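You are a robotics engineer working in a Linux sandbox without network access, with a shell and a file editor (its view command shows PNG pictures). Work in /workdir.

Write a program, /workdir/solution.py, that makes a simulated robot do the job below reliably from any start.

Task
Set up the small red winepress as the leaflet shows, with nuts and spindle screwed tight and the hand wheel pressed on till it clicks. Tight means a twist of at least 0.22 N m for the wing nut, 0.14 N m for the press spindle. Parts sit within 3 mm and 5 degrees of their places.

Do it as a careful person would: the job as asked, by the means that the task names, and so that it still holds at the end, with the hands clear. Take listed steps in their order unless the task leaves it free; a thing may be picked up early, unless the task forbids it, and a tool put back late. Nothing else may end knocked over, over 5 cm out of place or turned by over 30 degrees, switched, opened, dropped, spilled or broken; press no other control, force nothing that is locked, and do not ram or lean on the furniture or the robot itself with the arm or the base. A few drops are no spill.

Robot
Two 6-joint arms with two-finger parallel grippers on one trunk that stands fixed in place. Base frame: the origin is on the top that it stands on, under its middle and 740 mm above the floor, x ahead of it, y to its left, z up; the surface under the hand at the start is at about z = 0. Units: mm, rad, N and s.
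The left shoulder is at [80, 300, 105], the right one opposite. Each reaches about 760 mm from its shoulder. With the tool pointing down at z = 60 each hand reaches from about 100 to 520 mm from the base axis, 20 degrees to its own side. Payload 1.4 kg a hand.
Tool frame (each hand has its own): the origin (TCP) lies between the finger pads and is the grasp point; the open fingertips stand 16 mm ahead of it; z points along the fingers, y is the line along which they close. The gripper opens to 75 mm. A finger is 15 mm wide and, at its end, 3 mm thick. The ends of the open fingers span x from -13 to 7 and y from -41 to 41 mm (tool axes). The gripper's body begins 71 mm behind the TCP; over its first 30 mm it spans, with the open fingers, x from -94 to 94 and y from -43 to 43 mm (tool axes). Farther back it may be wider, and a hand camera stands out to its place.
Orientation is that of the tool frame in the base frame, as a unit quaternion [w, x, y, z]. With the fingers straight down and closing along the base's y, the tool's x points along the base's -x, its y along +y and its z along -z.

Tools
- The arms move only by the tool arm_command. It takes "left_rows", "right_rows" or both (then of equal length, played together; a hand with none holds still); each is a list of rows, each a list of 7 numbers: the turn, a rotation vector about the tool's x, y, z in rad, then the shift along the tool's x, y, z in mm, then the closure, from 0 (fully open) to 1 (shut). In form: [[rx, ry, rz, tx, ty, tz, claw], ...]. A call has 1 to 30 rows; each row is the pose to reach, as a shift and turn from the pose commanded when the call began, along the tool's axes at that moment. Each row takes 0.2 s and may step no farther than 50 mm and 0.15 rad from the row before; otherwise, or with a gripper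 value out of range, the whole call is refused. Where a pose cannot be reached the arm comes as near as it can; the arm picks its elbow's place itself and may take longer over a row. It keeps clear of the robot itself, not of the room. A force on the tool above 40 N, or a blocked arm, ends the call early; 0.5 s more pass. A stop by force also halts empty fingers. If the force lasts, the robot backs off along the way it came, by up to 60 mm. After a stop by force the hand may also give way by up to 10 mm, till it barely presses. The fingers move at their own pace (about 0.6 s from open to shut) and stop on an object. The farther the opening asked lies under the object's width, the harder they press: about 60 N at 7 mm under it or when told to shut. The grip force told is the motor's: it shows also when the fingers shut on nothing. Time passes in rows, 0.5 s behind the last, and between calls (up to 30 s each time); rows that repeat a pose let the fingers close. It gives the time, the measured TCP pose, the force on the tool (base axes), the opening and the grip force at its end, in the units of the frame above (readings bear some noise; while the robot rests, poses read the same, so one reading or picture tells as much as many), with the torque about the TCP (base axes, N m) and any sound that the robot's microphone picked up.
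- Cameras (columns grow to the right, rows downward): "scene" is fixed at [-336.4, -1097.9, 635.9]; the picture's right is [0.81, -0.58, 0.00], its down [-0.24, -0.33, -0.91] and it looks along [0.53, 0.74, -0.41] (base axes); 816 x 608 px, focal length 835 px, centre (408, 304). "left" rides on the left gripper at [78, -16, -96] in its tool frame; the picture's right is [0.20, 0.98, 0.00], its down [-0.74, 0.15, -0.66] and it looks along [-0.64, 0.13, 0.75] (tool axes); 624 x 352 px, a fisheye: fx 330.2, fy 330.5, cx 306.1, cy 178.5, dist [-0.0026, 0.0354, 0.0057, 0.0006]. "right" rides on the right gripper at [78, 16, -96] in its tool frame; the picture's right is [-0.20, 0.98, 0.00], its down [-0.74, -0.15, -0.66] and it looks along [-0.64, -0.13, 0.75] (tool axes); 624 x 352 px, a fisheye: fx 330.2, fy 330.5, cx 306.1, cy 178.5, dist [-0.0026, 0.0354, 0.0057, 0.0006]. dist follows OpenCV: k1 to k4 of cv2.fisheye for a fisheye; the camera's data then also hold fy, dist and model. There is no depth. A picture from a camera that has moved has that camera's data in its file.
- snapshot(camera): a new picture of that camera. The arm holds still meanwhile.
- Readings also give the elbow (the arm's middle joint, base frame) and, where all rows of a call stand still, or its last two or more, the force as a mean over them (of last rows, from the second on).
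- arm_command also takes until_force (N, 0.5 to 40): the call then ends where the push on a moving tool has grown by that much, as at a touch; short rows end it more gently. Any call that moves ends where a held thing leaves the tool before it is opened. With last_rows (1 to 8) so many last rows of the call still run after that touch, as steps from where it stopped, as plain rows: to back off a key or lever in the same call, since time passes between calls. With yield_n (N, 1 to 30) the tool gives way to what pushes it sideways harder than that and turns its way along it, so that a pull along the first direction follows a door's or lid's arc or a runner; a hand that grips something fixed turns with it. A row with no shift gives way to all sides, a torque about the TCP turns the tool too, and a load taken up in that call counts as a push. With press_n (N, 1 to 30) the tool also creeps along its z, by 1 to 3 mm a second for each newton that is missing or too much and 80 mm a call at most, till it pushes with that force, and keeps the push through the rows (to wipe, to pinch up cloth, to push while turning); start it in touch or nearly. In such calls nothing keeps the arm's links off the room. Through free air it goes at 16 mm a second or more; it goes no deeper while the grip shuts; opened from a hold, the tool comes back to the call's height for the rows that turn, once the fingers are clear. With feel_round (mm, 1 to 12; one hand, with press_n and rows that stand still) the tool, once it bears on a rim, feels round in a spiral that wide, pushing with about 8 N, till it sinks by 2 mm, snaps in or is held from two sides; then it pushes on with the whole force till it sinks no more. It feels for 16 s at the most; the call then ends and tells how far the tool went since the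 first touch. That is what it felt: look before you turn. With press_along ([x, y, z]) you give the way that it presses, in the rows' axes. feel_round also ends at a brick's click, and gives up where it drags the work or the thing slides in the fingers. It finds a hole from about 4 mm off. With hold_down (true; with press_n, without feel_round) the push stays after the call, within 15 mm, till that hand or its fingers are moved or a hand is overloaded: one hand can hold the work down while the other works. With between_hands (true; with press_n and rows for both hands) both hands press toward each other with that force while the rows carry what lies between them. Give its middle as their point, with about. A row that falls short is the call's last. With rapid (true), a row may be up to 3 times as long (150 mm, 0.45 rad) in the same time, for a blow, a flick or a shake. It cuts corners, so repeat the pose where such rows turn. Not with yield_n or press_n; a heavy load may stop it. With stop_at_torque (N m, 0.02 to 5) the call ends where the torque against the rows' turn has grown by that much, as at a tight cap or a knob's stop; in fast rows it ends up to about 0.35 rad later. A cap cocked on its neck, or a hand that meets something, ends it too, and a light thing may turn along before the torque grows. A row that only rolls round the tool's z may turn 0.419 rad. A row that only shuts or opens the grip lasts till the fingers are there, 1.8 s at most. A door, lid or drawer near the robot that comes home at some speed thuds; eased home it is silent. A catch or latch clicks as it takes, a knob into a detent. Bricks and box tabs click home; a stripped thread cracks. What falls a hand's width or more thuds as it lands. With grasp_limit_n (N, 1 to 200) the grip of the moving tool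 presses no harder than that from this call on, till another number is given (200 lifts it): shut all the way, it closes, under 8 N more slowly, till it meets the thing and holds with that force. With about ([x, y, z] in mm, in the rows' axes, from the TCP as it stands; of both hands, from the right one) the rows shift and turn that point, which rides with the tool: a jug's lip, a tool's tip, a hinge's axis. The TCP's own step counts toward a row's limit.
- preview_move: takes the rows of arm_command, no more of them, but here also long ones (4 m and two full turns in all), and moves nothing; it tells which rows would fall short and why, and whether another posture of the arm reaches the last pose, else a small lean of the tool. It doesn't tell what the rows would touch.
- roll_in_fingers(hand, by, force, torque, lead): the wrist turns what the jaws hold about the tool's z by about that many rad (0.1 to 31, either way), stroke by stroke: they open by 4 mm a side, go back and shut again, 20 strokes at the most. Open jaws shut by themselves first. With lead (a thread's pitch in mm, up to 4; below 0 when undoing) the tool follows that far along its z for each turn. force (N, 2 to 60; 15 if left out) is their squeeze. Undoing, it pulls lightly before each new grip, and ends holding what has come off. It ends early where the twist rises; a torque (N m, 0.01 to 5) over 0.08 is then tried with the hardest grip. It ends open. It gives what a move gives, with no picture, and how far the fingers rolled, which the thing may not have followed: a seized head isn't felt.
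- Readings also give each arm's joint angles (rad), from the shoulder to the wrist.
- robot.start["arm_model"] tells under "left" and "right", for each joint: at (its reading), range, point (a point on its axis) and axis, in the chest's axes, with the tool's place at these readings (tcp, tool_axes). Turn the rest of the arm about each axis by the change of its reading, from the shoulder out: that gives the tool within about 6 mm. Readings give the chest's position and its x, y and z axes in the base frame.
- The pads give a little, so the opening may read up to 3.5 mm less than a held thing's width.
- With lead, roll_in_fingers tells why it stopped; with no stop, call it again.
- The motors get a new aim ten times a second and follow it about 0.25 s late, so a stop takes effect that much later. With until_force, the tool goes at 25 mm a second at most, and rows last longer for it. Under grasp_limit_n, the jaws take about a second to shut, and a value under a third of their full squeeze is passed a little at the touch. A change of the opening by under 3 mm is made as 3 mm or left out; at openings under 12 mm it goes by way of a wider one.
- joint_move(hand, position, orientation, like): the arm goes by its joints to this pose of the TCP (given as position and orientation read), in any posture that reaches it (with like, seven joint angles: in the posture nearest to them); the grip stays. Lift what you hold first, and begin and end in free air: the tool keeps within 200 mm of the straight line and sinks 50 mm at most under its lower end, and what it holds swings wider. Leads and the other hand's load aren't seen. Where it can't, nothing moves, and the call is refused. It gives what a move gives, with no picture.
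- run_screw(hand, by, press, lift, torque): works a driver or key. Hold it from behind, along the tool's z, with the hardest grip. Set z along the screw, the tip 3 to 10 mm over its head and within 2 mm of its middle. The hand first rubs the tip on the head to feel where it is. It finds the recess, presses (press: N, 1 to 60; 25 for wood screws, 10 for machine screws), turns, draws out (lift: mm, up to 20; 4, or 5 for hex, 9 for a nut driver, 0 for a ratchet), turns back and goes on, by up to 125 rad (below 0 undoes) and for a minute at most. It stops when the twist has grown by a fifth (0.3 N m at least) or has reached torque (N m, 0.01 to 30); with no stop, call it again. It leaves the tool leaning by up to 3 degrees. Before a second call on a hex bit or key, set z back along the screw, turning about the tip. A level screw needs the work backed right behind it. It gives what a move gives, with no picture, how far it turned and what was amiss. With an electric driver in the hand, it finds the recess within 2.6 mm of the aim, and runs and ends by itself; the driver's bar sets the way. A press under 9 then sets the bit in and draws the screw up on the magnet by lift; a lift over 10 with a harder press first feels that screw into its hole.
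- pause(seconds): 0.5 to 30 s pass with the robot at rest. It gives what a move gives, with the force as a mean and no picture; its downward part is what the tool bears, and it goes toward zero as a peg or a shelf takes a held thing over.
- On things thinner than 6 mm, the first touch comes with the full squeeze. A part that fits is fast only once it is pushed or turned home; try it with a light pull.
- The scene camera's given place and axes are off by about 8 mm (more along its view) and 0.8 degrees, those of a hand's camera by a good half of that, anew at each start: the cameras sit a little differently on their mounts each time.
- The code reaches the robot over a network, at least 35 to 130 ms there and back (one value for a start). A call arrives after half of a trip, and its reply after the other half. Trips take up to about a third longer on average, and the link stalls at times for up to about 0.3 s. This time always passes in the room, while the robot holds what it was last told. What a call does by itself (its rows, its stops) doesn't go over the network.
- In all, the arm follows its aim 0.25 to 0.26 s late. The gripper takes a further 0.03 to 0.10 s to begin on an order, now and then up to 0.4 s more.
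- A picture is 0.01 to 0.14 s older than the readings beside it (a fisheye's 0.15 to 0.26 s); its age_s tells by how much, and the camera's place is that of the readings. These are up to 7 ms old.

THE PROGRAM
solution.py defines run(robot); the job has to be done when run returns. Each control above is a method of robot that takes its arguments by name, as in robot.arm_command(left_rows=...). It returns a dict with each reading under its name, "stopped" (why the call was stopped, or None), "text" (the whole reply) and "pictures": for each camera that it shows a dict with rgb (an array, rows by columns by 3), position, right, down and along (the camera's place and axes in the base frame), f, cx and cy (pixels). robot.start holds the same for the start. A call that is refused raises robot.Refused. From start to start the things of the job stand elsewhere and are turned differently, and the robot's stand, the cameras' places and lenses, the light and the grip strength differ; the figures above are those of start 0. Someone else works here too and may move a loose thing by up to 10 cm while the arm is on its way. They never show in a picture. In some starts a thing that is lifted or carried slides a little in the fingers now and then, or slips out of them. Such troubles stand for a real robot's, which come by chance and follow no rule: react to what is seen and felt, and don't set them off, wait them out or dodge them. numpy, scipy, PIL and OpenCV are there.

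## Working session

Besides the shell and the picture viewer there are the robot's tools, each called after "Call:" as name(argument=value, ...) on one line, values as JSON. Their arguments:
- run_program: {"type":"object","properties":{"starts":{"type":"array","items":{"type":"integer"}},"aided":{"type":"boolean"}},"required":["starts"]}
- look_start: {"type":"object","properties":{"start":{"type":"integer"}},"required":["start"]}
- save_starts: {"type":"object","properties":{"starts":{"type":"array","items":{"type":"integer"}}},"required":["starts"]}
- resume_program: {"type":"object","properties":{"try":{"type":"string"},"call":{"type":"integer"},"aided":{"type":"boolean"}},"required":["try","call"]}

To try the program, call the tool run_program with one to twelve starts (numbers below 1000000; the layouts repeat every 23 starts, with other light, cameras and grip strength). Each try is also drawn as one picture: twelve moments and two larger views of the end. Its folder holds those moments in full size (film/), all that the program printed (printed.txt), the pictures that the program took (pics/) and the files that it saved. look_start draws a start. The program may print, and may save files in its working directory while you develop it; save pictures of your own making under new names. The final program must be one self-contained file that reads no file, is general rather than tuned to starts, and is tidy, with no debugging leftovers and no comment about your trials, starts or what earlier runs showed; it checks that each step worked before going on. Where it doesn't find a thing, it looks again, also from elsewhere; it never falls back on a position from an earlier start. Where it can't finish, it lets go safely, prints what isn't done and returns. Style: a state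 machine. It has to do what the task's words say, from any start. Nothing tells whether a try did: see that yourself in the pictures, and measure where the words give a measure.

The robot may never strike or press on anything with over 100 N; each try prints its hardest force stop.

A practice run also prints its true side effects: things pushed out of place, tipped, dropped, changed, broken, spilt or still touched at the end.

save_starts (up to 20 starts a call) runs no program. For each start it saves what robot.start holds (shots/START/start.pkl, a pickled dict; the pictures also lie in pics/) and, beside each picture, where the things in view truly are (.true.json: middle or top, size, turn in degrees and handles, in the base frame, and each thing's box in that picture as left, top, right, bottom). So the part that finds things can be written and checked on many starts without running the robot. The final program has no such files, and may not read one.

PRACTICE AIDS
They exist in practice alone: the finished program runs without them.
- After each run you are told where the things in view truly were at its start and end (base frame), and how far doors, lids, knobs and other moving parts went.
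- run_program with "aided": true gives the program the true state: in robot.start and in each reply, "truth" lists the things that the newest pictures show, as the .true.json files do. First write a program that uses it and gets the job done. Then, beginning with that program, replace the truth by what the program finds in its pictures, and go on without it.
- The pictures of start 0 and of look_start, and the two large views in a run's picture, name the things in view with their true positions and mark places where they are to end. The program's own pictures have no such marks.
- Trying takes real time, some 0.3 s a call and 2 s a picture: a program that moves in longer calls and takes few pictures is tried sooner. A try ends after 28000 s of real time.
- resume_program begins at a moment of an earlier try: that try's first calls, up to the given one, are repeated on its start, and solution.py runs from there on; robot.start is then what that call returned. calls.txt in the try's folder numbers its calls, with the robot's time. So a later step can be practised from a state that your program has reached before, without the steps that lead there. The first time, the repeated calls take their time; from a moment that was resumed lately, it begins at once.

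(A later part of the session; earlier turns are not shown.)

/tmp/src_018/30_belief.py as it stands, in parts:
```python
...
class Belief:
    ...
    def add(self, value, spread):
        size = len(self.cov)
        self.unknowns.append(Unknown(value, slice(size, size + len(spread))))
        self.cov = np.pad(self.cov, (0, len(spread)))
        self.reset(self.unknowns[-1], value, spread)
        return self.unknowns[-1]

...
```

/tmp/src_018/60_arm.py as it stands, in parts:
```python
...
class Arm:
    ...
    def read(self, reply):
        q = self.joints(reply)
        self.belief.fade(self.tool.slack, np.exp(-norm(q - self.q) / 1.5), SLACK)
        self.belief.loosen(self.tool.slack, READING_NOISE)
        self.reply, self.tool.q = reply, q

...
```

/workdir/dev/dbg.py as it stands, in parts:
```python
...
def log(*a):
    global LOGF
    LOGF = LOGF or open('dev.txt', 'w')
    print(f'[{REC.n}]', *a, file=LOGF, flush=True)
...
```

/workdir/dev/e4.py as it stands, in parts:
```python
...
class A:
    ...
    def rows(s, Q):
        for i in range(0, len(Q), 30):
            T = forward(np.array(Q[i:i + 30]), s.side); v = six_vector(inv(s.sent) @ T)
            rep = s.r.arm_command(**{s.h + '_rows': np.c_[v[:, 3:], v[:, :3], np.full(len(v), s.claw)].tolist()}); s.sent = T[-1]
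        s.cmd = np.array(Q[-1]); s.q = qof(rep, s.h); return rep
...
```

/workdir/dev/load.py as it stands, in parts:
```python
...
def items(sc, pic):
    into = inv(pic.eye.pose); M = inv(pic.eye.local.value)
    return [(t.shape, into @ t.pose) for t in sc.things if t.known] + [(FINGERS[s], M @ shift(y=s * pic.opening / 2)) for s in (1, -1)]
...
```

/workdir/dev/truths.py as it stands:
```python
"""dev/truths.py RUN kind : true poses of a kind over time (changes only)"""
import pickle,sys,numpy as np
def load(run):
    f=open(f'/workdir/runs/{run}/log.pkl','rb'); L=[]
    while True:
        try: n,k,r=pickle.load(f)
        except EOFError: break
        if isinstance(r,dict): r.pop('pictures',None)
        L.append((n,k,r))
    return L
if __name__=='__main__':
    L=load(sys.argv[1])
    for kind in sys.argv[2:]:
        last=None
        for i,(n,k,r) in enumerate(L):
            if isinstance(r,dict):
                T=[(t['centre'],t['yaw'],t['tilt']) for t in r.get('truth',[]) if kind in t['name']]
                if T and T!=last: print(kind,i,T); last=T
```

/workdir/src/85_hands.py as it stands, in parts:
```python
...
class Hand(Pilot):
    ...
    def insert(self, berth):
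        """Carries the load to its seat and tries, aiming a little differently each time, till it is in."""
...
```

```bash
cd /workdir; for s in 0 1 3 9; do echo "== $s"; grep -v "reply {'stops" runs/018_start$s/dev.txt | grep -A9 "TIGHTEN spindle" | cut -c1-150 | head -14; done;  for s in 0 1 ; do echo "== $s"; grep -v "reply {'stops" runs/018_start$s/dev.txt | grep -B2 -A9 "TIGHTEN nut" | cut -c1-150 | head -24; done; python3 - <<'E'
import sys; sys.path.insert(0,'/workdir/dev')
from truths import *
L=load('018_start0')
seen={}
for n,k,r in L:
    if isinstance(r,dict):
        for t in r.get('truth') or []:
            seen.setdefault(t['name'],t)
for k,t in seen.items(): print({a:b for a,b in t.items() if a!='box'})
E
```

```text
== 0
[1079] TIGHTEN spindle t 2530 real 3556 cpu 199
[1080]    turn 24 got 21 twist 0.95 open 25.8 z 166.7 F [ 2.9 -2.6  1.6] drift [-0.54  1.17 -0.59]
[1081]    turn 29 got 26 twist 0.96 open 26.8 z 166.7 F [ 3.1 -2.1  2. ] drift [-0.56  1.67 -0.2 ]
[1086]  examine spindle sup 0.92 moved (0.0 0.0 0.2 | -0.0 0.1 5.1) tool (0.4 -0.8 -0.5 | 0.2 0.0 0.2)
[1086] ADVANCE spindle t 2538 real 3570 cpu 199
[1086] CHOOSE spindle t 2538 real 3570 cpu 199
[1086]  plan wheel right cost 2.0 w 58 pitch 30 spot False seat (0.0 0.0 64.2 | 0.0 0.0 0.0)
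[1086] FETCH wheel t 2538 real 3570 cpu 199
[1089]  examine wheel sup 1.15 moved (0.4 -0.7 0.0 | 0.0 -0.0 -0.2) tool (-2.0 2.1 -0.2 | -0.1 -0.4 0.4)
[1091]  examine wheel sup 1.09 moved (0.6 -0.1 0.0 | 0.0 -0.0 -0.1) tool (-0.2 -0.1 0.1 | 0.2 0.0 0.4)
== 1
[949] TIGHTEN spindle t 2072 real 3031 cpu 170
[950]    turn 114 got 112 twist 0.19 open 25.5 z 167.3 F [-1.3 -1.  -0.6] drift [ 0.45  0.54 -0.13]
[955]  examine spindle sup 1.02 moved (0.0 0.1 -0.5 | -0.0 -0.0 -14.2) tool (-0.2 0.7 -0.5 | -0.0 0.0 0.1)
[957]   stroke 13 grip 0 at 118 open 25.6 twist 0.12 None
[957] TIGHTEN spindle t 2084 real 3048 cpu 171
[958]    turn 5 got 3 twist 1.00 open 26.2 z 166.7 F [ 0.  -3.6  2.4] drift [ 0.5   1.59 -0.59]
[959]    turn 10 got 7 twist 0.97 open 27.1 z 166.7 F [ 0.1 -4.2  2. ] drift [ 1.17  1.72 -0.56]
[963]  examine spindle sup 0.99 moved (0.0 -0.0 0.0 | 0.0 0.1 2.9) tool (0.2 -0.9 -0.5 | 0.2 0.0 -0.0)
[963] ADVANCE spindle t 2091 real 3061 cpu 172
[963] CHOOSE spindle t 2091 real 3061 cpu 172
[963]  plan wheel left cost 2.0 w 58 pitch 30 spot False seat (0.0 0.0 64.2 | 0.0 0.0 0.0)
[963] FETCH wheel t 2091 real 3062 cpu 172
[966]  examine wheel sup 1.02 moved (0.1 -0.3 0.0 | 0.0 0.0 0.2) tool (0.5 0.9 0.3 | -0.1 0.1 -0.1)
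[968]  examine wheel sup 1.03 moved (-0.2 0.1 -0.0 | 0.0 0.0 0.2) tool (0.4 0.0 -0.1 | -0.0 0.0 -0.1)
== 3
[902] TIGHTEN spindle t 2055 real 3030 cpu 172
[903]    turn 105 got 103 twist 0.27 open 25.5 z 167.3 F [-3.   0.6 -1. ] drift [ 0.65  1.47 -1.16]
[904]    turn 110 got 107 twist 0.73 open 25.8 z 167.3 F [-5.4 -0.6 -1.7] drift [ 0.72  1.61 -1.21]
[909]  examine spindle sup 0.91 moved (0.2 -0.3 -0.5 | -0.7 -0.2 17.9) tool (-0.5 -0.7 0.2 | 0.1 -0.1 -0.0)
[909] ADVANCE spindle t 2062 real 3044 cpu 172
[909] CHOOSE spindle t 2062 real 3044 cpu 172
[909]  plan wheel right cost 2.5 w 58 pitch 35 spot False seat (0.0 0.0 64.2 | 0.0 0.0 0.0)
[909] FETCH wheel t 2062 real 3044 cpu 173
[914]  examine wheel sup 1.06 moved (-0.8 0.4 0.0 | -0.0 0.0 0.4) tool (0.8 1.0 -0.1 | -0.3 0.0 -0.2)
[916]  examine wheel sup 1.06 moved (-0.2 0.2 0.0 | 0.0 -0.0 0.1) tool (-0.2 -0.6 -0.6 | 0.1 -0.0 -0.2)
== 9
[1099] TIGHTEN spindle t 2440 real 3447 cpu 189
[1100]    turn 117 got 114 twist 0.26 open 25.4 z 164.9 F [-1.   3.7 -0.5] drift [ 7.03  7.1  -0.73]
[1101]    turn 122 got 119 twist 0.49 open 25.4 z 164.8 F [-2.2  3.7  0. ] drift [ 7.35  6.27 -0.1 ]
[1106]  examine spindle sup 0.81 moved (1.2 -1.3 -2.5 | 0.2 0.1 21.6) tool (2.0 -3.9 3.1 | 0.7 0.6 -1.3)
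[1106] ADVANCE spindle t 2448 real 3461 cpu 189
[1106] CHOOSE spindle t 2448 real 3461 cpu 189
[1106]  plan wheel right cost 2.4 w 58 pitch 35 spot False seat (0.0 0.0 64.2 | 0.0 0.0 0.0)
[1106] FETCH wheel t 2448 real 3461 cpu 190
[1110]  examine wheel sup 0.96 moved (-0.6 0.1 0.0 | -0.0 0.0 -0.1) tool (1.6 0.7 -1.6 | 0.0 0.2 0.4)
[1112]  examine wheel sup 0.96 moved (-0.2 -0.3 -0.0 | 0.0 0.0 0.0) tool (-0.8 -0.0 0.2 | 0.0 -0.2 -0.0)
== 0
[675]   stroke 24 grip 0 at 90 open 37.0 twist -0.02 ([353.0, -200.0, 191.0], 139.0, 0)
[676]    reply {'stopped in row 16 (right hand)': 'the torque grew by the amount asked; the commanded pose is now the measured one'}
[676] TIGHTEN nut t 1622 real 2185 cpu 146
[677]    turn 92 got 90 twist 0.25 open 37.0 z 180.9 F [-0.7 -2.7  0.3] drift [-0.5   1.02 -0.18]
[682]  examine nut sup 0.92 moved (-0.0 -0.0 0.1 | 0.0 0.1 0.2) tool (-0.3 0.2 -0.3 | -0.0 -0.1 -0.0)
[684]   stroke 25 grip 1 at 90 open 2.9 twist -0.03 ([353.0, -200.0, 191.0], 50.0, 0)
[684] TIGHTEN nut t 1634 real 2204 cpu 147
[685]    turn 5 got 3 twist 0.31 open 3.1 z 181.0 F [-0.5 -1.5  1.5] drift [-0.73  1.24  0.19]
[686]    turn 10 got 8 twist 0.40 open 3.2 z 181.0 F [ 0.3 -1.4  1.2] drift [-0.04  0.64 -0.05]
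[690]  examine nut sup 0.99 moved (-0.0 -0.1 0.1 | 0.0 0.0 2.8) tool (0.4 -0.1 -0.4 | 0.1 0.1 0.1)
[690] ADVANCE nut t 1641 real 2220 cpu 147
[690] CHOOSE nut t 1641 real 2220 cpu 147
[690]  plan nut right cost 3.5 w 37.6 pitch -115 spot True seat (0.0 90.0 180.3 | 0.0 0.0 0.0)
[690] FETCH nut t 1641 real 2224 cpu 151
[693]  examine nut sup 0.92 moved (-0.1 -0.0 -0.1 | -0.0 0.3 0.0) tool (0.5 -0.3 -0.6 | 0.1 0.1 0.1)
[695]  examine nut sup 0.93 moved (0.2 -0.0 -0.1 | -0.0 -0.1 0.0) tool (0.1 -0.6 -0.6 | 0.1 0.1 0.0)
--
[910]   stroke 25 grip 0 at 90 open 37.0 twist -0.01 ([353.0, -20.0, 191.0], 66.0, 0)
[911]    reply {'stopped in row 3 (left hand)': 'the torque grew by the amount asked; the commanded pose is now the measured one'}
[911] TIGHTEN nut t 2136 real 2972 cpu 173
[912]    turn 17 got 15 twist 0.26 open 37.0 z 181.1 F [ 1.5 -2.7  0.7] drift [ 0.97  0.54 -0.07]
[913]    turn 22 got 20 twist 0.22 open 37.0 z 181.1 F [ 0.6 -1.2  0.9] drift [0.98 0.21 0.33]
[914]    turn 27 got 25 twist 0.29 open 37.0 z 181.1 F [ 0.5 -2.3  0.3] drift [0.28 0.24 0.08]
[915]    turn 32 got 30 twist 0.29 open 37.0 z 181.0 F [-1.3  0.   0. ] drift [0.68 0.38 0.3 ]
== 1
[554]   stroke 25 grip 1 at 91 open 3.0 twist -0.08 ([353.0, 150.0, 191.0], -178.0, 0)
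[555]    reply {'stopped in row 6 (left hand)': 'the torque grew by the amount asked; the commanded pose is now the measured one'}
[555] TIGHTEN nut t 1241 real 1788 cpu 132
[556]    turn 31 got 30 twist 0.23 open 3.0 z 180.5 F [-0.2 -1.4 -0.3] drift [ 0.19  0.1  -0.16]
[557]    turn 36 got 34 twist 0.29 open 3.1 z 180.5 F [-0.1 -0.8  1.2] drift [ 0.08 -0.28 -0.12]
[558]    turn 41 got 39 twist 0.37 open 3.3 z 180.5 F [-1.9 -1.1 -0.4] drift [-0.61 -0.8  -0.04]
[563]  examine nut sup 0.80 moved (-0.0 -0.0 0.1 | -0.0 0.0 4.6) tool (-0.3 0.8 0.3 | -0.2 -0.0 -0.2)
[563] ADVANCE nut t 1250 real 1807 cpu 133
[563] CHOOSE nut t 1250 real 1807 cpu 133
[563]  plan nut right cost 1.1 w 37.6 pitch 120 spot True seat (0.0 90.0 180.3 | 0.0 0.0 0.0)
[563] FETCH nut t 1250 real 1810 cpu 136
[567]  examine nut sup 0.03 moved (0.0 0.0 0.0 | 0.0 0.0 0.0) tool (-0.4 -0.1 -0.3 | 0.0 -0.1 0.0)
--
[842]   stroke 25 grip 0 at 91 open 36.9 twist 0.02 ([353.0, 330.0, 191.0], 127.0, 0)
[843]    reply {'stopped in row 4 (left hand)': 'the torque grew by the amount asked; the commanded pose is now the measured one'}
[843] TIGHTEN nut t 1839 real 2620 cpu 162
[844]    turn 21 got 19 twist 0.28 open 36.9 z 180.9 F [ 1.1 -2.2  0.5] drift [-0.33 -0.05  0.49]
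[845]    turn 26 got 24 twist 0.38 open 36.9 z 180.9 F [ 0.7 -3.1  1.2] drift [-0.68  0.1   0.05]
[850]  examine nut sup 0.95 moved (-0.1 -0.1 0.2 | -0.0 0.0 0.5) tool (-1.0 -1.4 -0.1 | 0.3 -0.2 -0.0)
[850] ADVANCE nut t 1847 real 2636 cpu 162
[850] CHOOSE nut t 1847 real 2636 cpu 162
[850]  plan spindle left cost 3.1 w 29 pitch 90 spot False seat (0.0 0.0 -3.3 | 0.0 0.0 0.0)
[850] FETCH spindle t 1847 real 2636 cpu 163
[853]  examine spindle sup 0.82 moved (0.1 -0.0 0.2 | 0.0 -0.4 -0.1) tool (-1.7 1.3 0.5 | -0.0 -0.0 -0.1)
{'name': 'juice beaker', 'centre': [502.0, -65.0, 20.0], 'size': [54.0, 51.0, 40.0], 'yaw': -106.0, 'tilt': 0, 'foot_top_z': [0.0, 40.0]}
{'name': 'stave ring', 'centre': [523.0, 207.0, 11.0], 'size': [113.0, 113.0, 22.0], 'yaw': -166.0, 'tilt': 0, 'foot_top_z': [0.0, 22.0]}
{'name': 'oak stave', 'centre': [295.0, 288.0, 51.0], 'size': [12.0, 26.0, 90.0], 'yaw': -77.0, 'tilt': 0, 'foot_top_z': [6.0, 96.0]}
{'name': 'basket hoop', 'centre': [518.0, 374.0, 9.0], 'size': [116.0, 116.0, 17.0], 'yaw': -144.0, 'tilt': 0, 'foot_top_z': [0.0, 17.0]}
{'name': 'pomace parcel', 'centre': [224.0, -451.0, 18.0], 'size': [58.0, 58.0, 36.0], 'yaw': 164.0, 'tilt': 0, 'foot_top_z': [0.0, 36.0]}
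{'name': 'oak plunger', 'centre': [394.0, -291.0, 33.0], 'size': [73.0, 73.0, 66.0], 'yaw': -97.0, 'tilt': 0, 'foot_top_z': [0.0, 66.0]}
{'name': 'press yoke', 'centre': [390.0, 43.0, 7.0], 'size': [210.0, 28.0, 14.0], 'yaw': -171.0, 'tilt': 0, 'foot_top_z': [0.0, 14.0]}
{'name': 'wing nut', 'centre': [575.0, -464.0, 9.0], 'size': [38.0, 17.0, 22.0], 'yaw': 2.0, 'tilt': 90, 'foot_top_z': [0.0, 17.0]}
```

```bash
cd /workdir; for s in 0 1 3 7 9 13 21; do echo "== $s"; grep -v "reply {'stops" runs/018_start$s/dev.txt | awk '/GRIP_THREAD|CHECK nut|CHECK spindle/{printf "\n%s %s: ",$2,$3} /TIGHTEN/{printf " T:"} /   turn /{printf "%s ",$7}' ; echo; done
```

```text
== 0

CHECK nut: 0.04 0.03 0.05 0.02 0.04 0.05 0.03 0.04 0.03 0.00 0.03 -0.02 0.04 0.05 0.03 0.00 0.04 -0.03 0.02 0.01 0.05 0.08 0.02  T:0.25  T:0.31 0.40 
CHECK nut: 0.02 -0.02 0.06 0.03 0.03 0.04 0.08 0.03 0.00 0.02 0.05 0.05 0.07 0.06 -0.04 0.04 0.05 0.00 0.03 0.01 -0.05 0.03 0.05 0.11  T:0.26 0.22 0.29 0.29 0.37 
CHECK spindle: 0.04 0.04 0.05 0.06 0.08 0.01 0.05 -0.03 0.06 0.07 0.07 0.08  T:0.95 0.96 
== 1

CHECK nut: 0.03 0.04 0.05 0.04 0.05 -0.02 0.03 -0.01 -0.01 0.09 0.03 0.01 0.03 0.04 0.01 0.05 0.02 0.04 0.02 0.06 0.05 0.03 0.01 0.05  T:0.23 0.29 0.37 
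CHECK nut: 0.04 0.06 0.08 0.03 0.03 0.03 0.04 0.03 -0.01 0.05 0.06 0.02 0.02 0.02 0.01 0.03 -0.03 0.05 -0.03 0.03 0.08 0.08 0.04 0.08  T:0.28 0.38 
CHECK spindle: 0.01 0.02 0.04 -0.02 0.01 -0.02 0.03 0.00 0.00 -0.02 0.02  T:0.19  T:1.00 0.97 
== 3

CHECK nut: 0.01 0.06 0.07 0.05 0.04 0.07 0.06 0.03 0.05 0.06 0.02 0.06 0.03 0.05 0.03 0.07 0.06 0.09 0.07 0.01 -0.03 0.08 0.03  T:0.26 0.31 0.44 
CHECK nut: 0.04 0.06 0.04 -0.03 0.03 0.06 0.02 0.07 0.03 0.01 0.03 0.08 0.00 0.07 0.10 0.08 0.04 -0.03 0.04 0.09 0.06 -0.01 0.07  T:0.18 0.29 0.27 0.32 0.40 
CHECK spindle: -0.16 0.06 0.02 -0.03 -0.01 0.03 -0.11 0.00 0.06 -0.03 -0.01  T:0.27 0.73 
== 7

CHECK nut: 0.09 0.04 -0.04 0.02 0.03 0.08 0.08 0.04 0.06 0.05 0.06 0.02 0.03 0.02 -0.02 0.05 0.00 0.04 0.02 0.01 -0.01 0.05 0.02 0.04  T:0.31 0.35 
CHECK nut: 0.00 0.04 0.09 0.03 0.07 0.03 0.02 0.05 -0.02 0.01 -0.01 0.01 0.04 0.01 -0.01 0.05 -0.01 0.03 0.02 0.03 0.00 0.04 0.04 0.07  T:0.28 0.25 0.31 0.35 
CHECK spindle: -0.03 0.01 0.04 -0.03 -0.01 0.05 0.02 -0.03 0.01 0.03 0.05  T:0.15 0.27 0.76 
== 9

CHECK nut: 0.01 0.00 0.04 0.04 0.03 0.06 0.00 0.04 0.05 0.04 0.01 0.02 0.04 0.02 0.05 0.06 0.07 0.07 0.05 0.03 -0.01 0.05 0.03  T:0.29 0.33  T:0.32 0.37 
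CHECK nut: 0.02 0.09 0.04 0.01 0.05 0.02 0.04 0.02 0.06 0.03 0.02 -0.02 0.02 0.01 0.05 0.05 0.04 0.06 0.02 0.05 0.01 0.07 0.01 -0.03  T:0.29 0.34 0.40 
CHECK spindle: -0.20 0.07 -0.32 -0.34 0.04 0.03 -0.36 0.03 0.05 -0.14 0.04  T:0.26 0.49 
== 13

CHECK nut: 0.04 0.06 0.04 -0.01 0.03 0.03 0.03 0.04 0.03 0.04 0.03 0.08 0.06 0.03 0.02 0.03 0.01 0.02 0.05 0.02 0.04 0.07 0.04 0.00  T:0.24 0.30 0.38 
CHECK nut: 0.04 0.06 0.06 0.04 0.05 0.05 0.02 0.03 0.07 0.03 0.05 0.05 0.02 0.03 0.06 0.06 0.03 0.07 0.02 0.04 0.07 0.03 0.06  T: T:0.21 0.29 0.34 0.42 
CHECK spindle: 0.02 0.04 0.02 0.02 -0.01 0.02 0.02 0.01 -0.01 0.00 0.00 0.10  T:0.96 0.85 
== 21

CHECK nut: -0.05 0.08 0.02 0.06 -0.01 0.05 0.06 0.03 0.04 0.04 0.02 0.05 0.04 0.06 0.04 0.00 -0.02 0.04 -0.02 0.06 -0.02 0.05 0.03 0.03  T:0.21 0.28 0.35 
CHECK nut: 0.04 0.06 0.06 0.05 0.06 0.01 0.03 0.05 0.05 -0.06 0.03 0.02 0.01 0.06 0.02 -0.02 0.01 -0.01 0.04 0.00 0.04 0.06 0.02  T:0.10 0.23 0.30 0.21 0.34 0.23 0.03  T:0.46 0.42 
CHECK spindle: 0.06 0.05 0.01 0.03 0.05 0.04 0.00 0.04 0.02 0.02 0.02 0.07  T:0.83 1.12 
```

```bash
cd /workdir; grep -v "reply {'stops" runs/018_start21/dev.txt | awk '/^\[84[0-9]\]|^\[85[0-9]\]|^\[86[0-9]\]/' | cut -c1-140; for s in 0 1 3 5 7 9 13 21; do grep "took" runs/018_start$s/dev.txt | awk '{printf "%s ", $NF}'; echo; done; for s in 3 7 9; do grep -v "reply {'stops" runs/018_start$s/dev.txt | grep -B2 -A5 "TIGHTEN nut" | grep "stroke\| turn " | cut -c1-100; done
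```

```text
[842]   stroke 24 grip 0 at 91 open 37.1 twist -0.05 ([353.0, -70.0, 191.0], 154.0, 0)
[843]    reply {'stopped in row 11 (right hand)': 'the torque grew by the amount asked; the commanded pose is now the measured one'}
[843] TIGHTEN nut t 1891 real 2671 cpu 170
[844]    turn 62 got 60 twist 0.10 open 37.1 z 181.1 F [-0.4 -0.9 -0.5] drift [-0.16  0.26  0.03]
[845]    turn 67 got 65 twist 0.23 open 37.1 z 181.1 F [ 0.3 -1.7 -0.4] drift [-0.17 -0.2   0.43]
[846]    turn 72 got 70 twist 0.30 open 37.1 z 181.1 F [ 0.3 -2.1 -0.4] drift [-0.2   0.1   0.63]
[847]    turn 77 got 75 twist 0.21 open 37.1 z 181.1 F [ 1.3 -0.5  1.2] drift [-0.89  0.04  0.62]
[848]    turn 82 got 79 twist 0.34 open 36.7 z 181.0 F [ 0.8 -1.4 -0.3] drift [-1.9   0.5   0.56]
[849]    turn 87 got 85 twist 0.23 open 36.7 z 181.0 F [-0.7 -1.4  0. ] drift [-2.33  0.9   0.33]
[850]    turn 92 got 91 twist 0.03 open 36.3 z 181.0 F [-0.4 -1.7  0. ] drift [-1.62  0.63  0.56]
[855]  examine nut sup 0.62 moved (-0.0 -0.1 0.1 | 0.1 0.0 3.4) tool (-0.5 -0.1 -0.9 | 0.1 -0.1 0.0)
[857]   stroke 25 grip 1 at 90 open 5.1 twist 0.41 ([353.0, -70.0, 191.0], 81.0, 0)
[857] TIGHTEN nut t 1910 real 2707 cpu 172
[858]    turn 5 got 3 twist 0.46 open 5.5 z 181.1 F [ 2.9 -2.4  2. ] drift [ 0.05  0.2  -0.61]
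[859]    turn 10 got 8 twist 0.42 open 6.2 z 181.1 F [ 2.6 -2.2  3.1] drift [ 0.98 -0.62 -0.26]
[863]  examine nut sup 0.99 moved (0.1 -0.1 0.0 | -0.5 0.2 20.2) tool (-0.2 -1.4 -0.2 | 0.2 0.2 0.3)
[863] ADVANCE nut t 1916 real 2721 cpu 173
[863] CHOOSE nut t 1916 real 2721 cpu 173
[863]  plan spindle right cost 0.7 w 13.5 pitch -90 spot True seat (0.0 0.0 -3.3 | 0.0 0.0 0.0)
[863] FETCH spindle t 1916 real 2723 cpu 175
[867]  examine spindle sup 1.08 moved (-0.0 0.0 -0.1 | -0.0 -0.3 -0.0) tool (2.0 -0.9 0.5 | 0.1 0.1 -0.2)
[869]  examine spindle sup 0.96 moved (-0.1 -0.0 0.1 | -0.0 0.2 0.0) tool (-0.2 -0.1 0.5 | 0.0 -0.1 -0.0)
16.4 60.3 4.2 59.6 60.1 60.4 59.8 60.0 60.1 60.3 59.7 59.5 59.9 60.1 60.5 60.0 59.6 59.7 59.3 60.9 60.2 
15.9 59.1 7.2 59.2 59.0 58.9 59.2 58.6 58.7 58.7 58.8 59.1 59.0 58.5 58.6 59.0 59.5 58.8 58.7 
16.8 16.5 58.0 2.9 57.6 58.0 58.0 58.2 58.2 58.0 57.7 57.7 57.9 57.2 57.8 58.4 58.0 58.4 58.5 58.1 
19.4 49.9 6.2 50.4 50.2 49.7 50.3 50.2 49.5 49.8 50.0 50.5 50.7 
19.9 51.4 6.0 50.6 49.8 51.4 51.1 50.5 51.9 51.5 51.4 51.2 50.9 51.2 51.2 50.8 50.9 50.7 50.1 51.1 50.9 51.2 50.8 
16.1 59.0 6.9 58.7 59.3 59.3 58.3 58.9 59.0 59.3 59.0 58.3 58.8 58.9 59.0 59.0 58.8 58.9 58.9 58.8 59.3 
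19.2 51.0 3.6 50.7 51.6 50.8 51.1 50.8 50.8 51.1 50.1 50.8 51.2 50.9 51.5 50.9 51.0 50.9 
16.3 54.6 3.3 54.6 54.8 54.7 55.4 55.2 54.8 54.6 54.8 54.7 55.4 55.1 54.6 55.2 54.6 54.5 55.2 54.8 54.8 
[578]   stroke 24 grip 1 at 90 open 3.1 twist -0.01 ([303.0, -200.0, 191.0], -126.0, 0)
[580]    turn 83 got 82 twist 0.26 open 3.1 z 180.8 F [-0.6 -0.8  0.1] drift [0.78 0.8  0.15]
[581]    turn 88 got 86 twist 0.31 open 3.1 z 180.8 F [ 0.2 -1.7  0. ] drift [0.58 0.64 0.43]
[582]    turn 93 got 91 twist 0.44 open 3.4 z 180.8 F [ 1.6 -2.1  0.2] drift [0.67 0.98 0.31]
[788]   stroke 24 grip 0 at 90 open 37.1 twist -0.01 ([303.0, -20.0, 191.0], 166.0, 0)
[790]    turn 59 got 56 twist 0.18 open 37.1 z 181.3 F [ 0.9 -0.9  0.1] drift [-0.98  0.96  0.32]
[791]    turn 64 got 61 twist 0.29 open 37.1 z 181.2 F [ 0.1 -0.4 -0.8] drift [-0.7   1.49  0.26]
[792]    turn 69 got 66 twist 0.27 open 37.1 z 181.2 F [ 0.5  0.3 -0.9] drift [-0.86  1.06 -0.2 ]
[793]    turn 74 got 71 twist 0.32 open 37.1 z 181.2 F [ 1.  -0.4 -1. ] drift [-0.85  1.39  0.14]
[794]    turn 79 got 75 twist 0.40 open 37.1 z 181.2 F [ 1.  -0.7  0.2] drift [-1.91  1.49  0.08]
[630]   stroke 25 grip 0 at 90 open 37.1 twist 0.02 ([353.0, -200.0, 191.0], 139.0, 0)
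[632]    turn 20 got 17 twist 0.31 open 37.1 z 180.6 F [ 1.3 -1.4  0.7] drift [-0.66  0.19 -0.13]
[633]    turn 25 got 22 twist 0.35 open 37.1 z 180.5 F [ 1.1 -0.6  1.2] drift [-0.25  0.38 -0.25]
[848]   stroke 25 grip 0 at 90 open 37.1 twist 0.01 ([353.0, -20.0, 191.0], 68.0, 0)
[850]    turn 17 got 15 twist 0.28 open 37.1 z 181.1 F [ 0.2 -2.2 -1.3] drift [ 0.97  0.79 -0.14]
[851]    turn 22 got 20 twist 0.25 open 37.1 z 181.1 F [ 0.  -3.2 -0.1] drift [ 1.06  1.19 -0.02]
[852]    turn 27 got 25 twist 0.31 open 37.1 z 181.1 F [-0.7 -0.3  0. ] drift [1.21 0.26 0.39]
[853]    turn 32 got 29 twist 0.35 open 37.1 z 181.0 F [-0.6 -0.9 -0.3] drift [ 1.5   0.7  -0.36]
[761]   stroke 24 grip 1 at 92 open 2.7 twist 0.07 ([303.0, -200.0, 191.0], -121.0, 0)
[763]    turn 86 got 84 twist 0.29 open 2.7 z 180.8 F [ 1.6 -1.4 -2.7] drift [-1.35  0.6   0.88]
[764]    turn 91 got 89 twist 0.33 open 3.0 z 180.7 F [ 1.3 -2.  -3.7] drift [-1.45  0.48  0.53]
[775]   stroke 25 grip 0 at 93 open 36.7 twist 0.01 ([303.0, -200.0, 191.0], 152.0, 0)
[776]    turn 5 got 3 twist 0.32 open 37.0 z 180.8 F [ 2.2 -1.8  2. ] drift [ 0.05  0.41 -0.42]
[777]    turn 10 got 8 twist 0.37 open 37.0 z 180.8 F [ 2.  -1.5  2.8] drift [ 0.03  0.45 -0.03]
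[989]   stroke 25 grip 1 at 90 open 2.7 twist -0.05 ([303.0, -20.0, 191.0], -29.0, 0)
[991]    turn 28 got 27 twist 0.29 open 2.7 z 180.6 F [-2.6  1.1  0.5] drift [-0.54 -0.03 -0.59]
[992]    turn 33 got 32 twist 0.34 open 2.7 z 180.6 F [-2.7 -0.5 -0.3] drift [0.12 0.03 0.08]
[993]    turn 38 got 37 twist 0.40 open 3.0 z 180.5 F [-3.5 -0.1  0.2] drift [-0.27  0.1   0.54]
```

```bash
cd /workdir; cat > dev/y2.py <<'E'
import sys; sys.path.insert(0,'/workdir/dev')
from truths import *
import glob,os
for run in sorted(glob.glob('/workdir/runs/*_start*')):
    if not os.path.exists(run+'/log.pkl'): continue
    txt=open(run+'/printed.txt').read()
    if 'left the tool' not in txt: continue
    L=load(os.path.basename(run))
    for i,(n,k,r) in enumerate(L):
        if isinstance(r,dict) and 'left the tool' in str(r.get('stopped')):
            hand='left' if 'left hand' in r['stopped'] else 'right'
            print(os.path.basename(run),i,r['stopped'][:30],'heard',r.get('heard'))
            for j in range(i-5,i+2):
                rr=L[j][2]
                if isinstance(rr,dict) and hand+'_position' in rr: print('   ',j,L[j][0],rr['t'],rr[hand+'_position'],rr[hand+'_opening'],rr.get('heard'))
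E
timeout 500 python3 dev/y2.py
```

```text
015_start21 970 stopped in row 6 (left hand):  heard None
    965 arm_command 2001.4 [336.6, -75.5, 222.9] 35.9 None
    967 arm_command 2003.8 [338.8, -75.0, 224.5] 35.9 None
    968 arm_command 2005.3 [338.7, -75.3, 224.3] 35.9 None
    969 arm_command 2006.9 [338.4, -75.1, 225.1] 35.9 None
    970 arm_command 2009.1 [334.9, -74.1, 214.9] 14.8 None
    971 arm_command 2011.2 [334.6, -75.4, 217.9] 14.8 None
018_start0 933 stopped in row 5 (right hand): heard None
    928 arm_command 2164.6 [305.5, -368.0, 19.2] 43.0 None
    929 arm_command 2165.7 [305.4, -367.7, 19.4] 43.0 None
    930 arm_command 2166.9 [305.3, -367.5, 19.5] 29.0 None
    931 arm_command 2169.0 [308.5, -367.1, 33.6] 29.0 None
    933 arm_command 2172.4 [351.1, -339.9, 101.0] 0.0 None
    934 arm_command 2173.4 [350.9, -340.3, 101.0] 0.0 None
018_start7 975 stopped in row 15 (right hand) heard thud
    970 arm_command 2176.7 [563.6, -501.7, 15.4] 72.5 None
    971 arm_command 2177.7 [564.1, -500.4, 15.7] 72.5 None
    972 arm_command 2179.4 [564.0, -500.7, 15.7] 56.6 None
    973 arm_command 2181.4 [561.3, -498.4, 27.6] 56.6 None
    975 arm_command 2185.4 [434.7, -158.1, 257.2] 0.0 thud
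    976 arm_command 2186.4 [435.1, -157.4, 257.4] 0.0 None
018_start9 477 stopped in row 9 (left hand):  heard thud
    472 arm_command 1096.7 [544.1, 422.2, 28.6] 30.0 None
    473 arm_command 1097.7 [543.6, 423.1, 29.5] 30.0 None
    474 arm_command 1098.8 [543.8, 422.6, 29.0] 14.3 None
    475 arm_command 1100.8 [538.2, 421.3, 38.0] 14.3 None
    477 arm_command 1104.2 [522.7, 223.3, 206.1] 0.0 thud
    478 arm_command 1105.1 [523.9, 223.1, 206.4] 0.0 None
```

```bash
cd /workdir; python3 dev/truths.py 018_start7 wheel | tail -8 | cut -c1-150; python3 dev/truths.py 018_start9 hoop | tail -8| cut -c1-150; python3 dev/truths.py 018_start0 spindle | tail -8| cut -c1-150; python3 - <<'E'
import sys; sys.path.insert(0,'/workdir/dev')
from truths import *
for run,i,h in (('018_start7',975,'right'),('018_start9',477,'left'),('018_start0',933,'right')):
    L=load(run); k=L[i][1]; rows=np.array(k[h+'_rows']); print(run,len(rows)); print(np.round(rows[:16,3:6]).tolist())
E
```

```text
hoop 1028 [([303.0, -109.0, 141.0], 135.0, 0)]
hoop 1029 [([310.0, -110.0, 141.0], 132.0, 0)]
hoop 1048 [([316.0, -111.0, 141.0], 130.0, 0)]
hoop 1052 [([316.0, -112.0, 141.0], 130.0, 0)]
hoop 1059 [([315.0, -112.0, 141.0], 130.0, 0)]
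hoop 1067 [([316.0, -112.0, 141.0], 130.0, 0)]
hoop 1080 [([316.0, -111.0, 141.0], 130.0, 0)]
hoop 1088 [([316.0, -112.0, 141.0], 130.0, 0)]
018_start7 22
[[-5.0, 2.0, -12.0], [-11.0, 27.0, -30.0], [-14.0, 55.0, -47.0], [-15.0, 83.0, -65.0], [-14.0, 109.0, -84.0], [-10.0, 135.0, -104.0], [-6.0, 160.0, -125.0], [1.0, 184.0, -146.0], [10.0, 206.0, -169.0], [20.0, 227.0, -192.0], [32.0, 246.0, -215.0], [46.0, 263.0, -239.0], [61.0, 278.0, -264.0], [78.0, 291.0, -289.0], [96.0, 301.0, -314.0], [113.0, 307.0, -338.0]]
018_start9 27
[[-2.0, -0.0, -9.0], [-14.0, -16.0, -32.0], [-22.0, -46.0, -50.0], [-27.0, -75.0, -69.0], [-30.0, -103.0, -89.0], [-31.0, -131.0, -110.0], [-30.0, -158.0, -132.0], [-26.0, -183.0, -156.0], [-20.0, -207.0, -180.0], [-12.0, -230.0, -205.0], [-2.0, -251.0, -231.0], [10.0, -269.0, -257.0], [23.0, -286.0, -285.0], [45.0, -314.0, -286.0], [69.0, -341.0, -290.0], [93.0, -365.0, -296.0]]
018_start0 22
[[-0.0, -1.0, -13.0], [-18.0, 1.0, -29.0], [-31.0, 3.0, -45.0], [-44.0, 7.0, -63.0], [-55.0, 11.0, -82.0], [-64.0, 19.0, -99.0], [-72.0, 27.0, -113.0], [-83.0, 37.0, -134.0], [-91.0, 50.0, -155.0], [-97.0, 63.0, -177.0], [-101.0, 77.0, -200.0], [-103.0, 91.0, -223.0], [-101.0, 106.0, -246.0], [-98.0, 120.0, -269.0], [-98.0, 142.0, -278.0], [-102.0, 174.0, -270.0]]
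```

```bash
cd /workdir; python3 dev/truths.py 018_start9 hoop | awk '$2>460 && $2<520' | cut -c1-150; grep -v "reply {'stops" runs/018_start7/dev.txt | awk '/^\[97[0-9]\]|^\[98[0-9]\]|^\[99[0-9]\]/' | cut -c1-170;  grep -v "reply {'stops" runs/018_start0/dev.txt | awk '/^\[93[0-9]\]|^\[94[0-9]\]|^\[95[0-9]\]/' | cut -c1-170; python3 - <<'E'
import sys; sys.path.insert(0,'/workdir/dev')
from truths import *
for run in ('018_start7','018_start0'):
    L=load(run); names=set()
    for n,k,r in L:
        if isinstance(r,dict):
            for t in r.get('truth') or []: names.add(t['name'])
    print(names)
E
```

```text
hoop 475 [([550.0, 367.0, 16.0], -169.0, 2)]
hoop 477 [([537.0, 217.0, 9.0], 180.0, 0)]
hoop 496 [([532.0, 218.0, 16.0], 180.0, 1)]
hoop 498 [([297.0, -107.0, 164.0], 135.0, 1)]
hoop 500 [([300.0, -110.0, 156.0], 135.0, 1)]
hoop 502 [([300.0, -108.0, 152.0], 135.0, 1)]
hoop 503 [([301.0, -110.0, 156.0], 135.0, 0)]
hoop 504 [([301.0, -109.0, 158.0], 135.0, 0)]
hoop 505 [([300.0, -111.0, 158.0], 135.0, 0)]
hoop 506 [([301.0, -110.0, 146.0], 133.0, 0)]
hoop 507 [([300.0, -109.0, 146.0], 135.0, 0)]
hoop 509 [([300.0, -109.0, 141.0], 135.0, 0)]
[974]  examine wheel sup 0.99 moved (0.0 0.3 -0.1 | 0.1 -0.2 -0.1) tool (0.0 0.0 -0.0 | -0.0 0.0 0.0)
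[974]   took right open 56.6 w 58 pitch 30 grip 51.2
[974] INSERT wheel t 2181 real 3155 cpu 186
[975]    reply {'heard': 'thud', 'stopped in row 15 (right hand)': 'the held thing left the tool; the commanded pose is now the measured one'}
[975] TROUBLE INSERT the right arm stopped short: stopped in row 15 (right hand): the held thing left the tool; the commanded pose is now the measured one
[975] RECOVER wheel t 2185 real 3159 cpu 186
[977]   let go
[977] SEARCH wheel t 2187 real 3161 cpu 186
[984] CHOOSE wheel t 2202 real 3173 cpu 187
[984]  plan wheel right cost 2.4 w 58 pitch 35 spot False seat (0.0 0.0 64.2 | 0.0 0.0 0.0)
[984] FETCH wheel t 2202 real 3173 cpu 187
[987]  examine wheel sup 1.12 moved (-0.1 -0.1 -0.0 | -0.0 -0.0 0.2) tool (0.5 -0.6 0.2 | -0.0 -0.0 -0.1)
[989]  examine wheel sup 1.08 moved (0.0 0.2 -0.0 | 0.0 -0.0 -0.3) tool (-0.5 -0.6 -0.4 | 0.1 -0.1 -0.1)
[994]  examine wheel sup 0.95 moved (-0.1 -0.6 1.1 | -0.0 0.1 0.1) tool (0.3 0.3 0.4 | -0.1 0.1 -0.1)
[994]   took right open 56.0 w 58 pitch 35 grip 50.8
[994] INSERT wheel t 2220 real 3191 cpu 190
[996]  examine wheel sup 0.99 moved (0.1 -0.6 0.0 | -0.1 -0.2 -0.2) tool (0.7 -1.0 -0.8 | 0.2 0.0 0.4)
[998]  examine wheel sup 0.98 moved (0.0 0.1 0.0 | 0.0 0.0 0.0) tool (-0.1 -0.1 -0.3 | 0.0 -0.1 0.1)
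[932]  examine spindle sup 0.75 moved (-0.5 -0.2 0.4 | -0.3 0.4 -0.0) tool (-0.0 -0.5 0.6 | 0.1 0.1 0.1)
[932]   took right open 29.0 w 29 pitch 75 grip 59.7
[932] INSERT spindle t 2169 real 3019 cpu 177
[933]    reply {'stopped in row 5 (right hand)': 'the held thing left the tool; the commanded pose is now the measured one'}
[933] TROUBLE INSERT the right arm stopped short: stopped in row 5 (right hand): the held thing left the tool; the commanded pose is now the measured one
[933] RECOVER spindle t 2172 real 3022 cpu 177
[935]   let go
[935] SEARCH spindle t 2175 real 3024 cpu 177
[944] CHOOSE spindle t 2202 real 3047 cpu 181
[944]  plan spindle right cost 0.4 w 13.5 pitch 90 spot True seat (0.0 0.0 -3.3 | 0.0 0.0 0.0)
[944] FETCH spindle t 2202 real 3051 cpu 184
[948]  examine spindle sup 0.91 moved (1.9 0.0 -0.0 | 0.0 -0.4 -0.0) tool (-1.7 0.9 2.0 | -0.2 -0.2 0.1)
[950]  examine spindle sup 1.01 moved (0.2 -0.0 0.3 | 0.0 -0.1 -0.0) tool (-0.6 -0.0 -0.2 | 0.1 -0.0 -0.0)
[955]  examine spindle sup 1.12 moved (0.1 0.6 0.0 | 0.6 -0.2 -0.1) tool (0.1 0.7 0.9 | -0.1 0.2 -0.1)
[955]   took right open 12.5 w 13.5 pitch 90 grip 59.3
[955] SET_DOWN spindle t 2226 real 3071 cpu 186
[957]  examine spindle sup 1.19 moved (0.0 0.3 -0.3 | 0.2 -0.0 0.0) tool (0.1 -1.4 0.2 | 0.2 0.0 0.3)
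[959]   guided (-1.0 -1.7 1.8 | -0.3 0.6 -0.1) want (0.0 0.0 -1.0 | 0.0 0.0 0.0) F [-0.6 -0.9 -0.8] open 12.5
{'basket hoop', 'press yoke', 'juice beaker', 'stave ring', 'oak stave', 'pomace parcel', 'oak plunger', 'wing nut', 'press spindle'}
{'basket hoop', 'press yoke', 'juice beaker', 'stave ring', 'oak stave', 'pomace parcel', 'oak plunger', 'wing nut'}
```

```bash
cd /workdir; cat dev/ed.py; cat dev/holds.py; cat dev/x6.py; cat dev/x4.py | head -60; cat dev/rec.py
```

```text
def sub(f,a,b,n=1):
    f='/workdir/src/'+[x for x in __import__('os').listdir('/workdir/src') if x.startswith(str(f))][0]
    s=open(f).read(); assert s.count(a)>=1,(f,a); open(f,'w').write(s.replace(a,b,n))
def block(f,start,end,new):
    f='/workdir/src/'+[x for x in __import__('os').listdir('/workdir/src') if x.startswith(str(f))][0]
    s=open(f).read(); i=s.index(start); j=s.index(end,i+1) if end else len(s); open(f,'w').write(s[:i]+new+s[j:])
# open-loop replay of each hold with the present estimator: holds.py OUT 'python overrides' kinds starts...
exec(open('/workdir/dev/case.py').read())
AX={0:(353,-110),1:(353,240),3:(303,-110),5:(353,-160),7:(353,-110),9:(303,-110),13:(353,240),21:(353,-160)}
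exec(sys.argv[2]); KINDS=sys.argv[3].split(',')
@functools.cache
def index(run):
    f=f'/workdir/cases/{run}.idx'
    if not os.path.exists(f):
        out=[]
        for n in cases(run):
            c=case(run,n); out.append((n,c.who,c.thing.kind,c.arm.tool.q,c.job.hand.grasped if c.who=='look_at_load' else None,c.job.berth is not None and c.job.berth.offset(c.thing)[0]<20))
        pickle.dump(out,open(f,'wb'))
    return pickle.load(open(f,'rb'))
rows=[]
for s in map(int,sys.argv[4:]):
    run=f'018_start{s}'; c=None; count=0
    for n,who,kind,q,g,near in index(run):
        if who!='look_at_load' or (kind not in KINDS and KINDS!=['all']): continue
        if c is None or not np.allclose(g,c.job.hand.grasped):
            c=case(run,n); count=0; hand=c.job.hand; sc=c.sc
            for t in sc.things: t.shape=SHAPES[t.kind]
            c.thing.put(c.thing.pose,IN_HAND,c.arm.tool,hand.pinch(hand.hold))
        else:
            count+=1
            if count>5: continue
            sc.belief.fade(c.arm.tool.slack,np.exp(-(norm(q-c.arm.q)+0.05)/1.5),SLACK); sc.belief.loosen(c.arm.tool.slack,2*READING_NOISE); c.arm.tool.q=q
            c.arm.robot=Fake(snaps(run)[n])
            if count>1: sc.one(PARTS[kind].base).loosen(PLAY)
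        l0=c.thing.local.value; hand.look_at_load(); pic=c.arm.snapshot(); c.truth=snaps(run)[n].get('truth') or []
        if not near: continue
        t=true_of(c); P=sc.press.pose; est=apply(inv(P),c.thing.middle); sight=unit((c.thing.middle-c.arm.eye.pose[:3,3])*[1,1,0])@P[:3,:3]
        rows.append(dict(s=s,n=n,kind=kind,est=est,true=t and t['centre'],sight=sight,sup=sc.support(pic,c.thing),base=0,press=0,pitch=hand.hold.pitch/DEG,w=hand.hold.width,moved=six_vector(inv(g)@c.thing.local.value)))
pickle.dump(rows,open(sys.argv[1],'wb'))
import pickle,numpy as np,sys
np.set_printoptions(precision=2,suppress=True,linewidth=200)
R=sum((pickle.load(open(f,'rb')) for f in sys.argv[1:]),[])
AX={0:(353,-110),1:(353,240),3:(303,-110),5:(353,-160),7:(353,-110),9:(303,-110),13:(353,240),21:(353,-160)}
for kind in 'beaker ring parcel stave hoop plunger yoke nut spindle wheel'.split():
    K=[r for r in R if r['kind']==kind]
    if not K: continue
    E=[]
    for r in K:
        if r['true'] is None or (r['s']==9 and r['n']>1027): continue
        e=r['est']-(np.array(r['true'])-[*AX[r['s']],0])
        if np.linalg.norm(e)>12: continue
        s=r['sight']; E.append([e[:2]@s[:2],s[0]*e[1]-s[1]*e[0],e[2],r['w']])
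    E=np.array(E)
    print(kind,len(K),'sup min %.2f'%min(r['sup'] for r in K),'mean %.2f'%np.mean([r['sup'] for r in K]),'rot rms %.2f'%np.degrees(np.sqrt(np.mean([r.get('moved',np.zeros(6))[3:]**2 for r in K])*3)))
    for w in (np.unique(E[:,3]) if len(E) else []): 
        F=E[E[:,3]==w,:3]; print('    w',w,len(F),'mean along/across/z',F.mean(0),'sd',F.std(0),'max',np.abs(F).max(0))
exec(open('/workdir/dev/case.py').read())
import re
TRUE={0:(0,-3),1:(-1,2),3:(-1.5,-2),7:(-1,0),9:(-2,-1),13:(-1.3,0.7),21:(0,1),5:None}
for s in (0,1,3,7,9,13,21):
    run=f'018_start{s}'; txt=open(f'runs/{run}/dev.txt').read()
    n0=int(re.findall(r'\[(\d+)\] CHECK plunger',txt)[0]); n=[k for k in cases(run) if k>n0][0]
    out=f'{s} true {TRUE[s]}'
    for mode in ('free','flat','flat+loose','flat+pressonly'):
        c=case(run,n); sc=c.sc; t=c.thing; b=c.job.berth; hoop=sc.one('hoop')
        if mode!='free':
            T=inv(b.frame)@t.pose; t.put(b.frame@shift(*T[:2,3]),np.array([1.5,1.5,.2,.003,.003,.03]),b.base,b.frame)
        if 'loose' in mode or 'only' in mode:
            hoop.loosen(np.array([1.5,1.5,.1,.003,.003,.01]))
            for st in sc.all('stave'): st.loosen(np.array([.3,.3,0,.015,.015,0]),st.pose)
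        if 'only' in mode:
            sc.parts=lambda: [sc.press,t]
        sup=sc.examine(c.arm,t,2*LET_GO*(1 if mode=='free' else 0.01))
        T=inv(b.frame)@t.pose; H=inv(b.frame)@hoop.pose
        out+=f' | {mode} {T[:3,3]} {sup:.2f}'+(f' hoop {H[:2,3]}' if 'loose' in mode else '')
    print(out, 'sight',unit(t.middle-c.arm.eye.pose[:3,3]))
import pickle, time, os, sys
np.set_printoptions(precision=2, suppress=True, linewidth=200)
class Recorder:
    def __init__(s, robot):
        s.r = robot; s.start = robot.start; s.Refused = robot.Refused; s.n = 0; s.truths = []; globals()['REC'] = s; s.f = open('log.pkl', 'wb'); s.put('start', {}, robot.start); s.wait = 0
    def put(s, name, k, r):
        if isinstance(r, dict) and r.get('pictures'):
            r = {**r, 'pictures': {c: {**p, 'rgb': cv2.imencode('.png', p['rgb'], [cv2.IMWRITE_PNG_COMPRESSION, 1])[1]} for c, p in r['pictures'].items()}}
        pickle.dump((name, k, r), s.f); s.f.flush()
    def __getattr__(s, name):
        def call(**k):
            s.n += 1; t = time.time()
            try: r = getattr(s.r, name)(**k)
            except s.Refused as e:
                s.put(name, k, str(e)); print('REFUSED', name, e); raise
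            s.wait += time.time() - t
            s.put(name, k, r)
            if r.get('truth'): s.truths = s.truths[-5:] + [r['truth']]
            if r.get('stopped'): print('STOPPED', s.n, name, r['stopped'])
            return r
        return call
```

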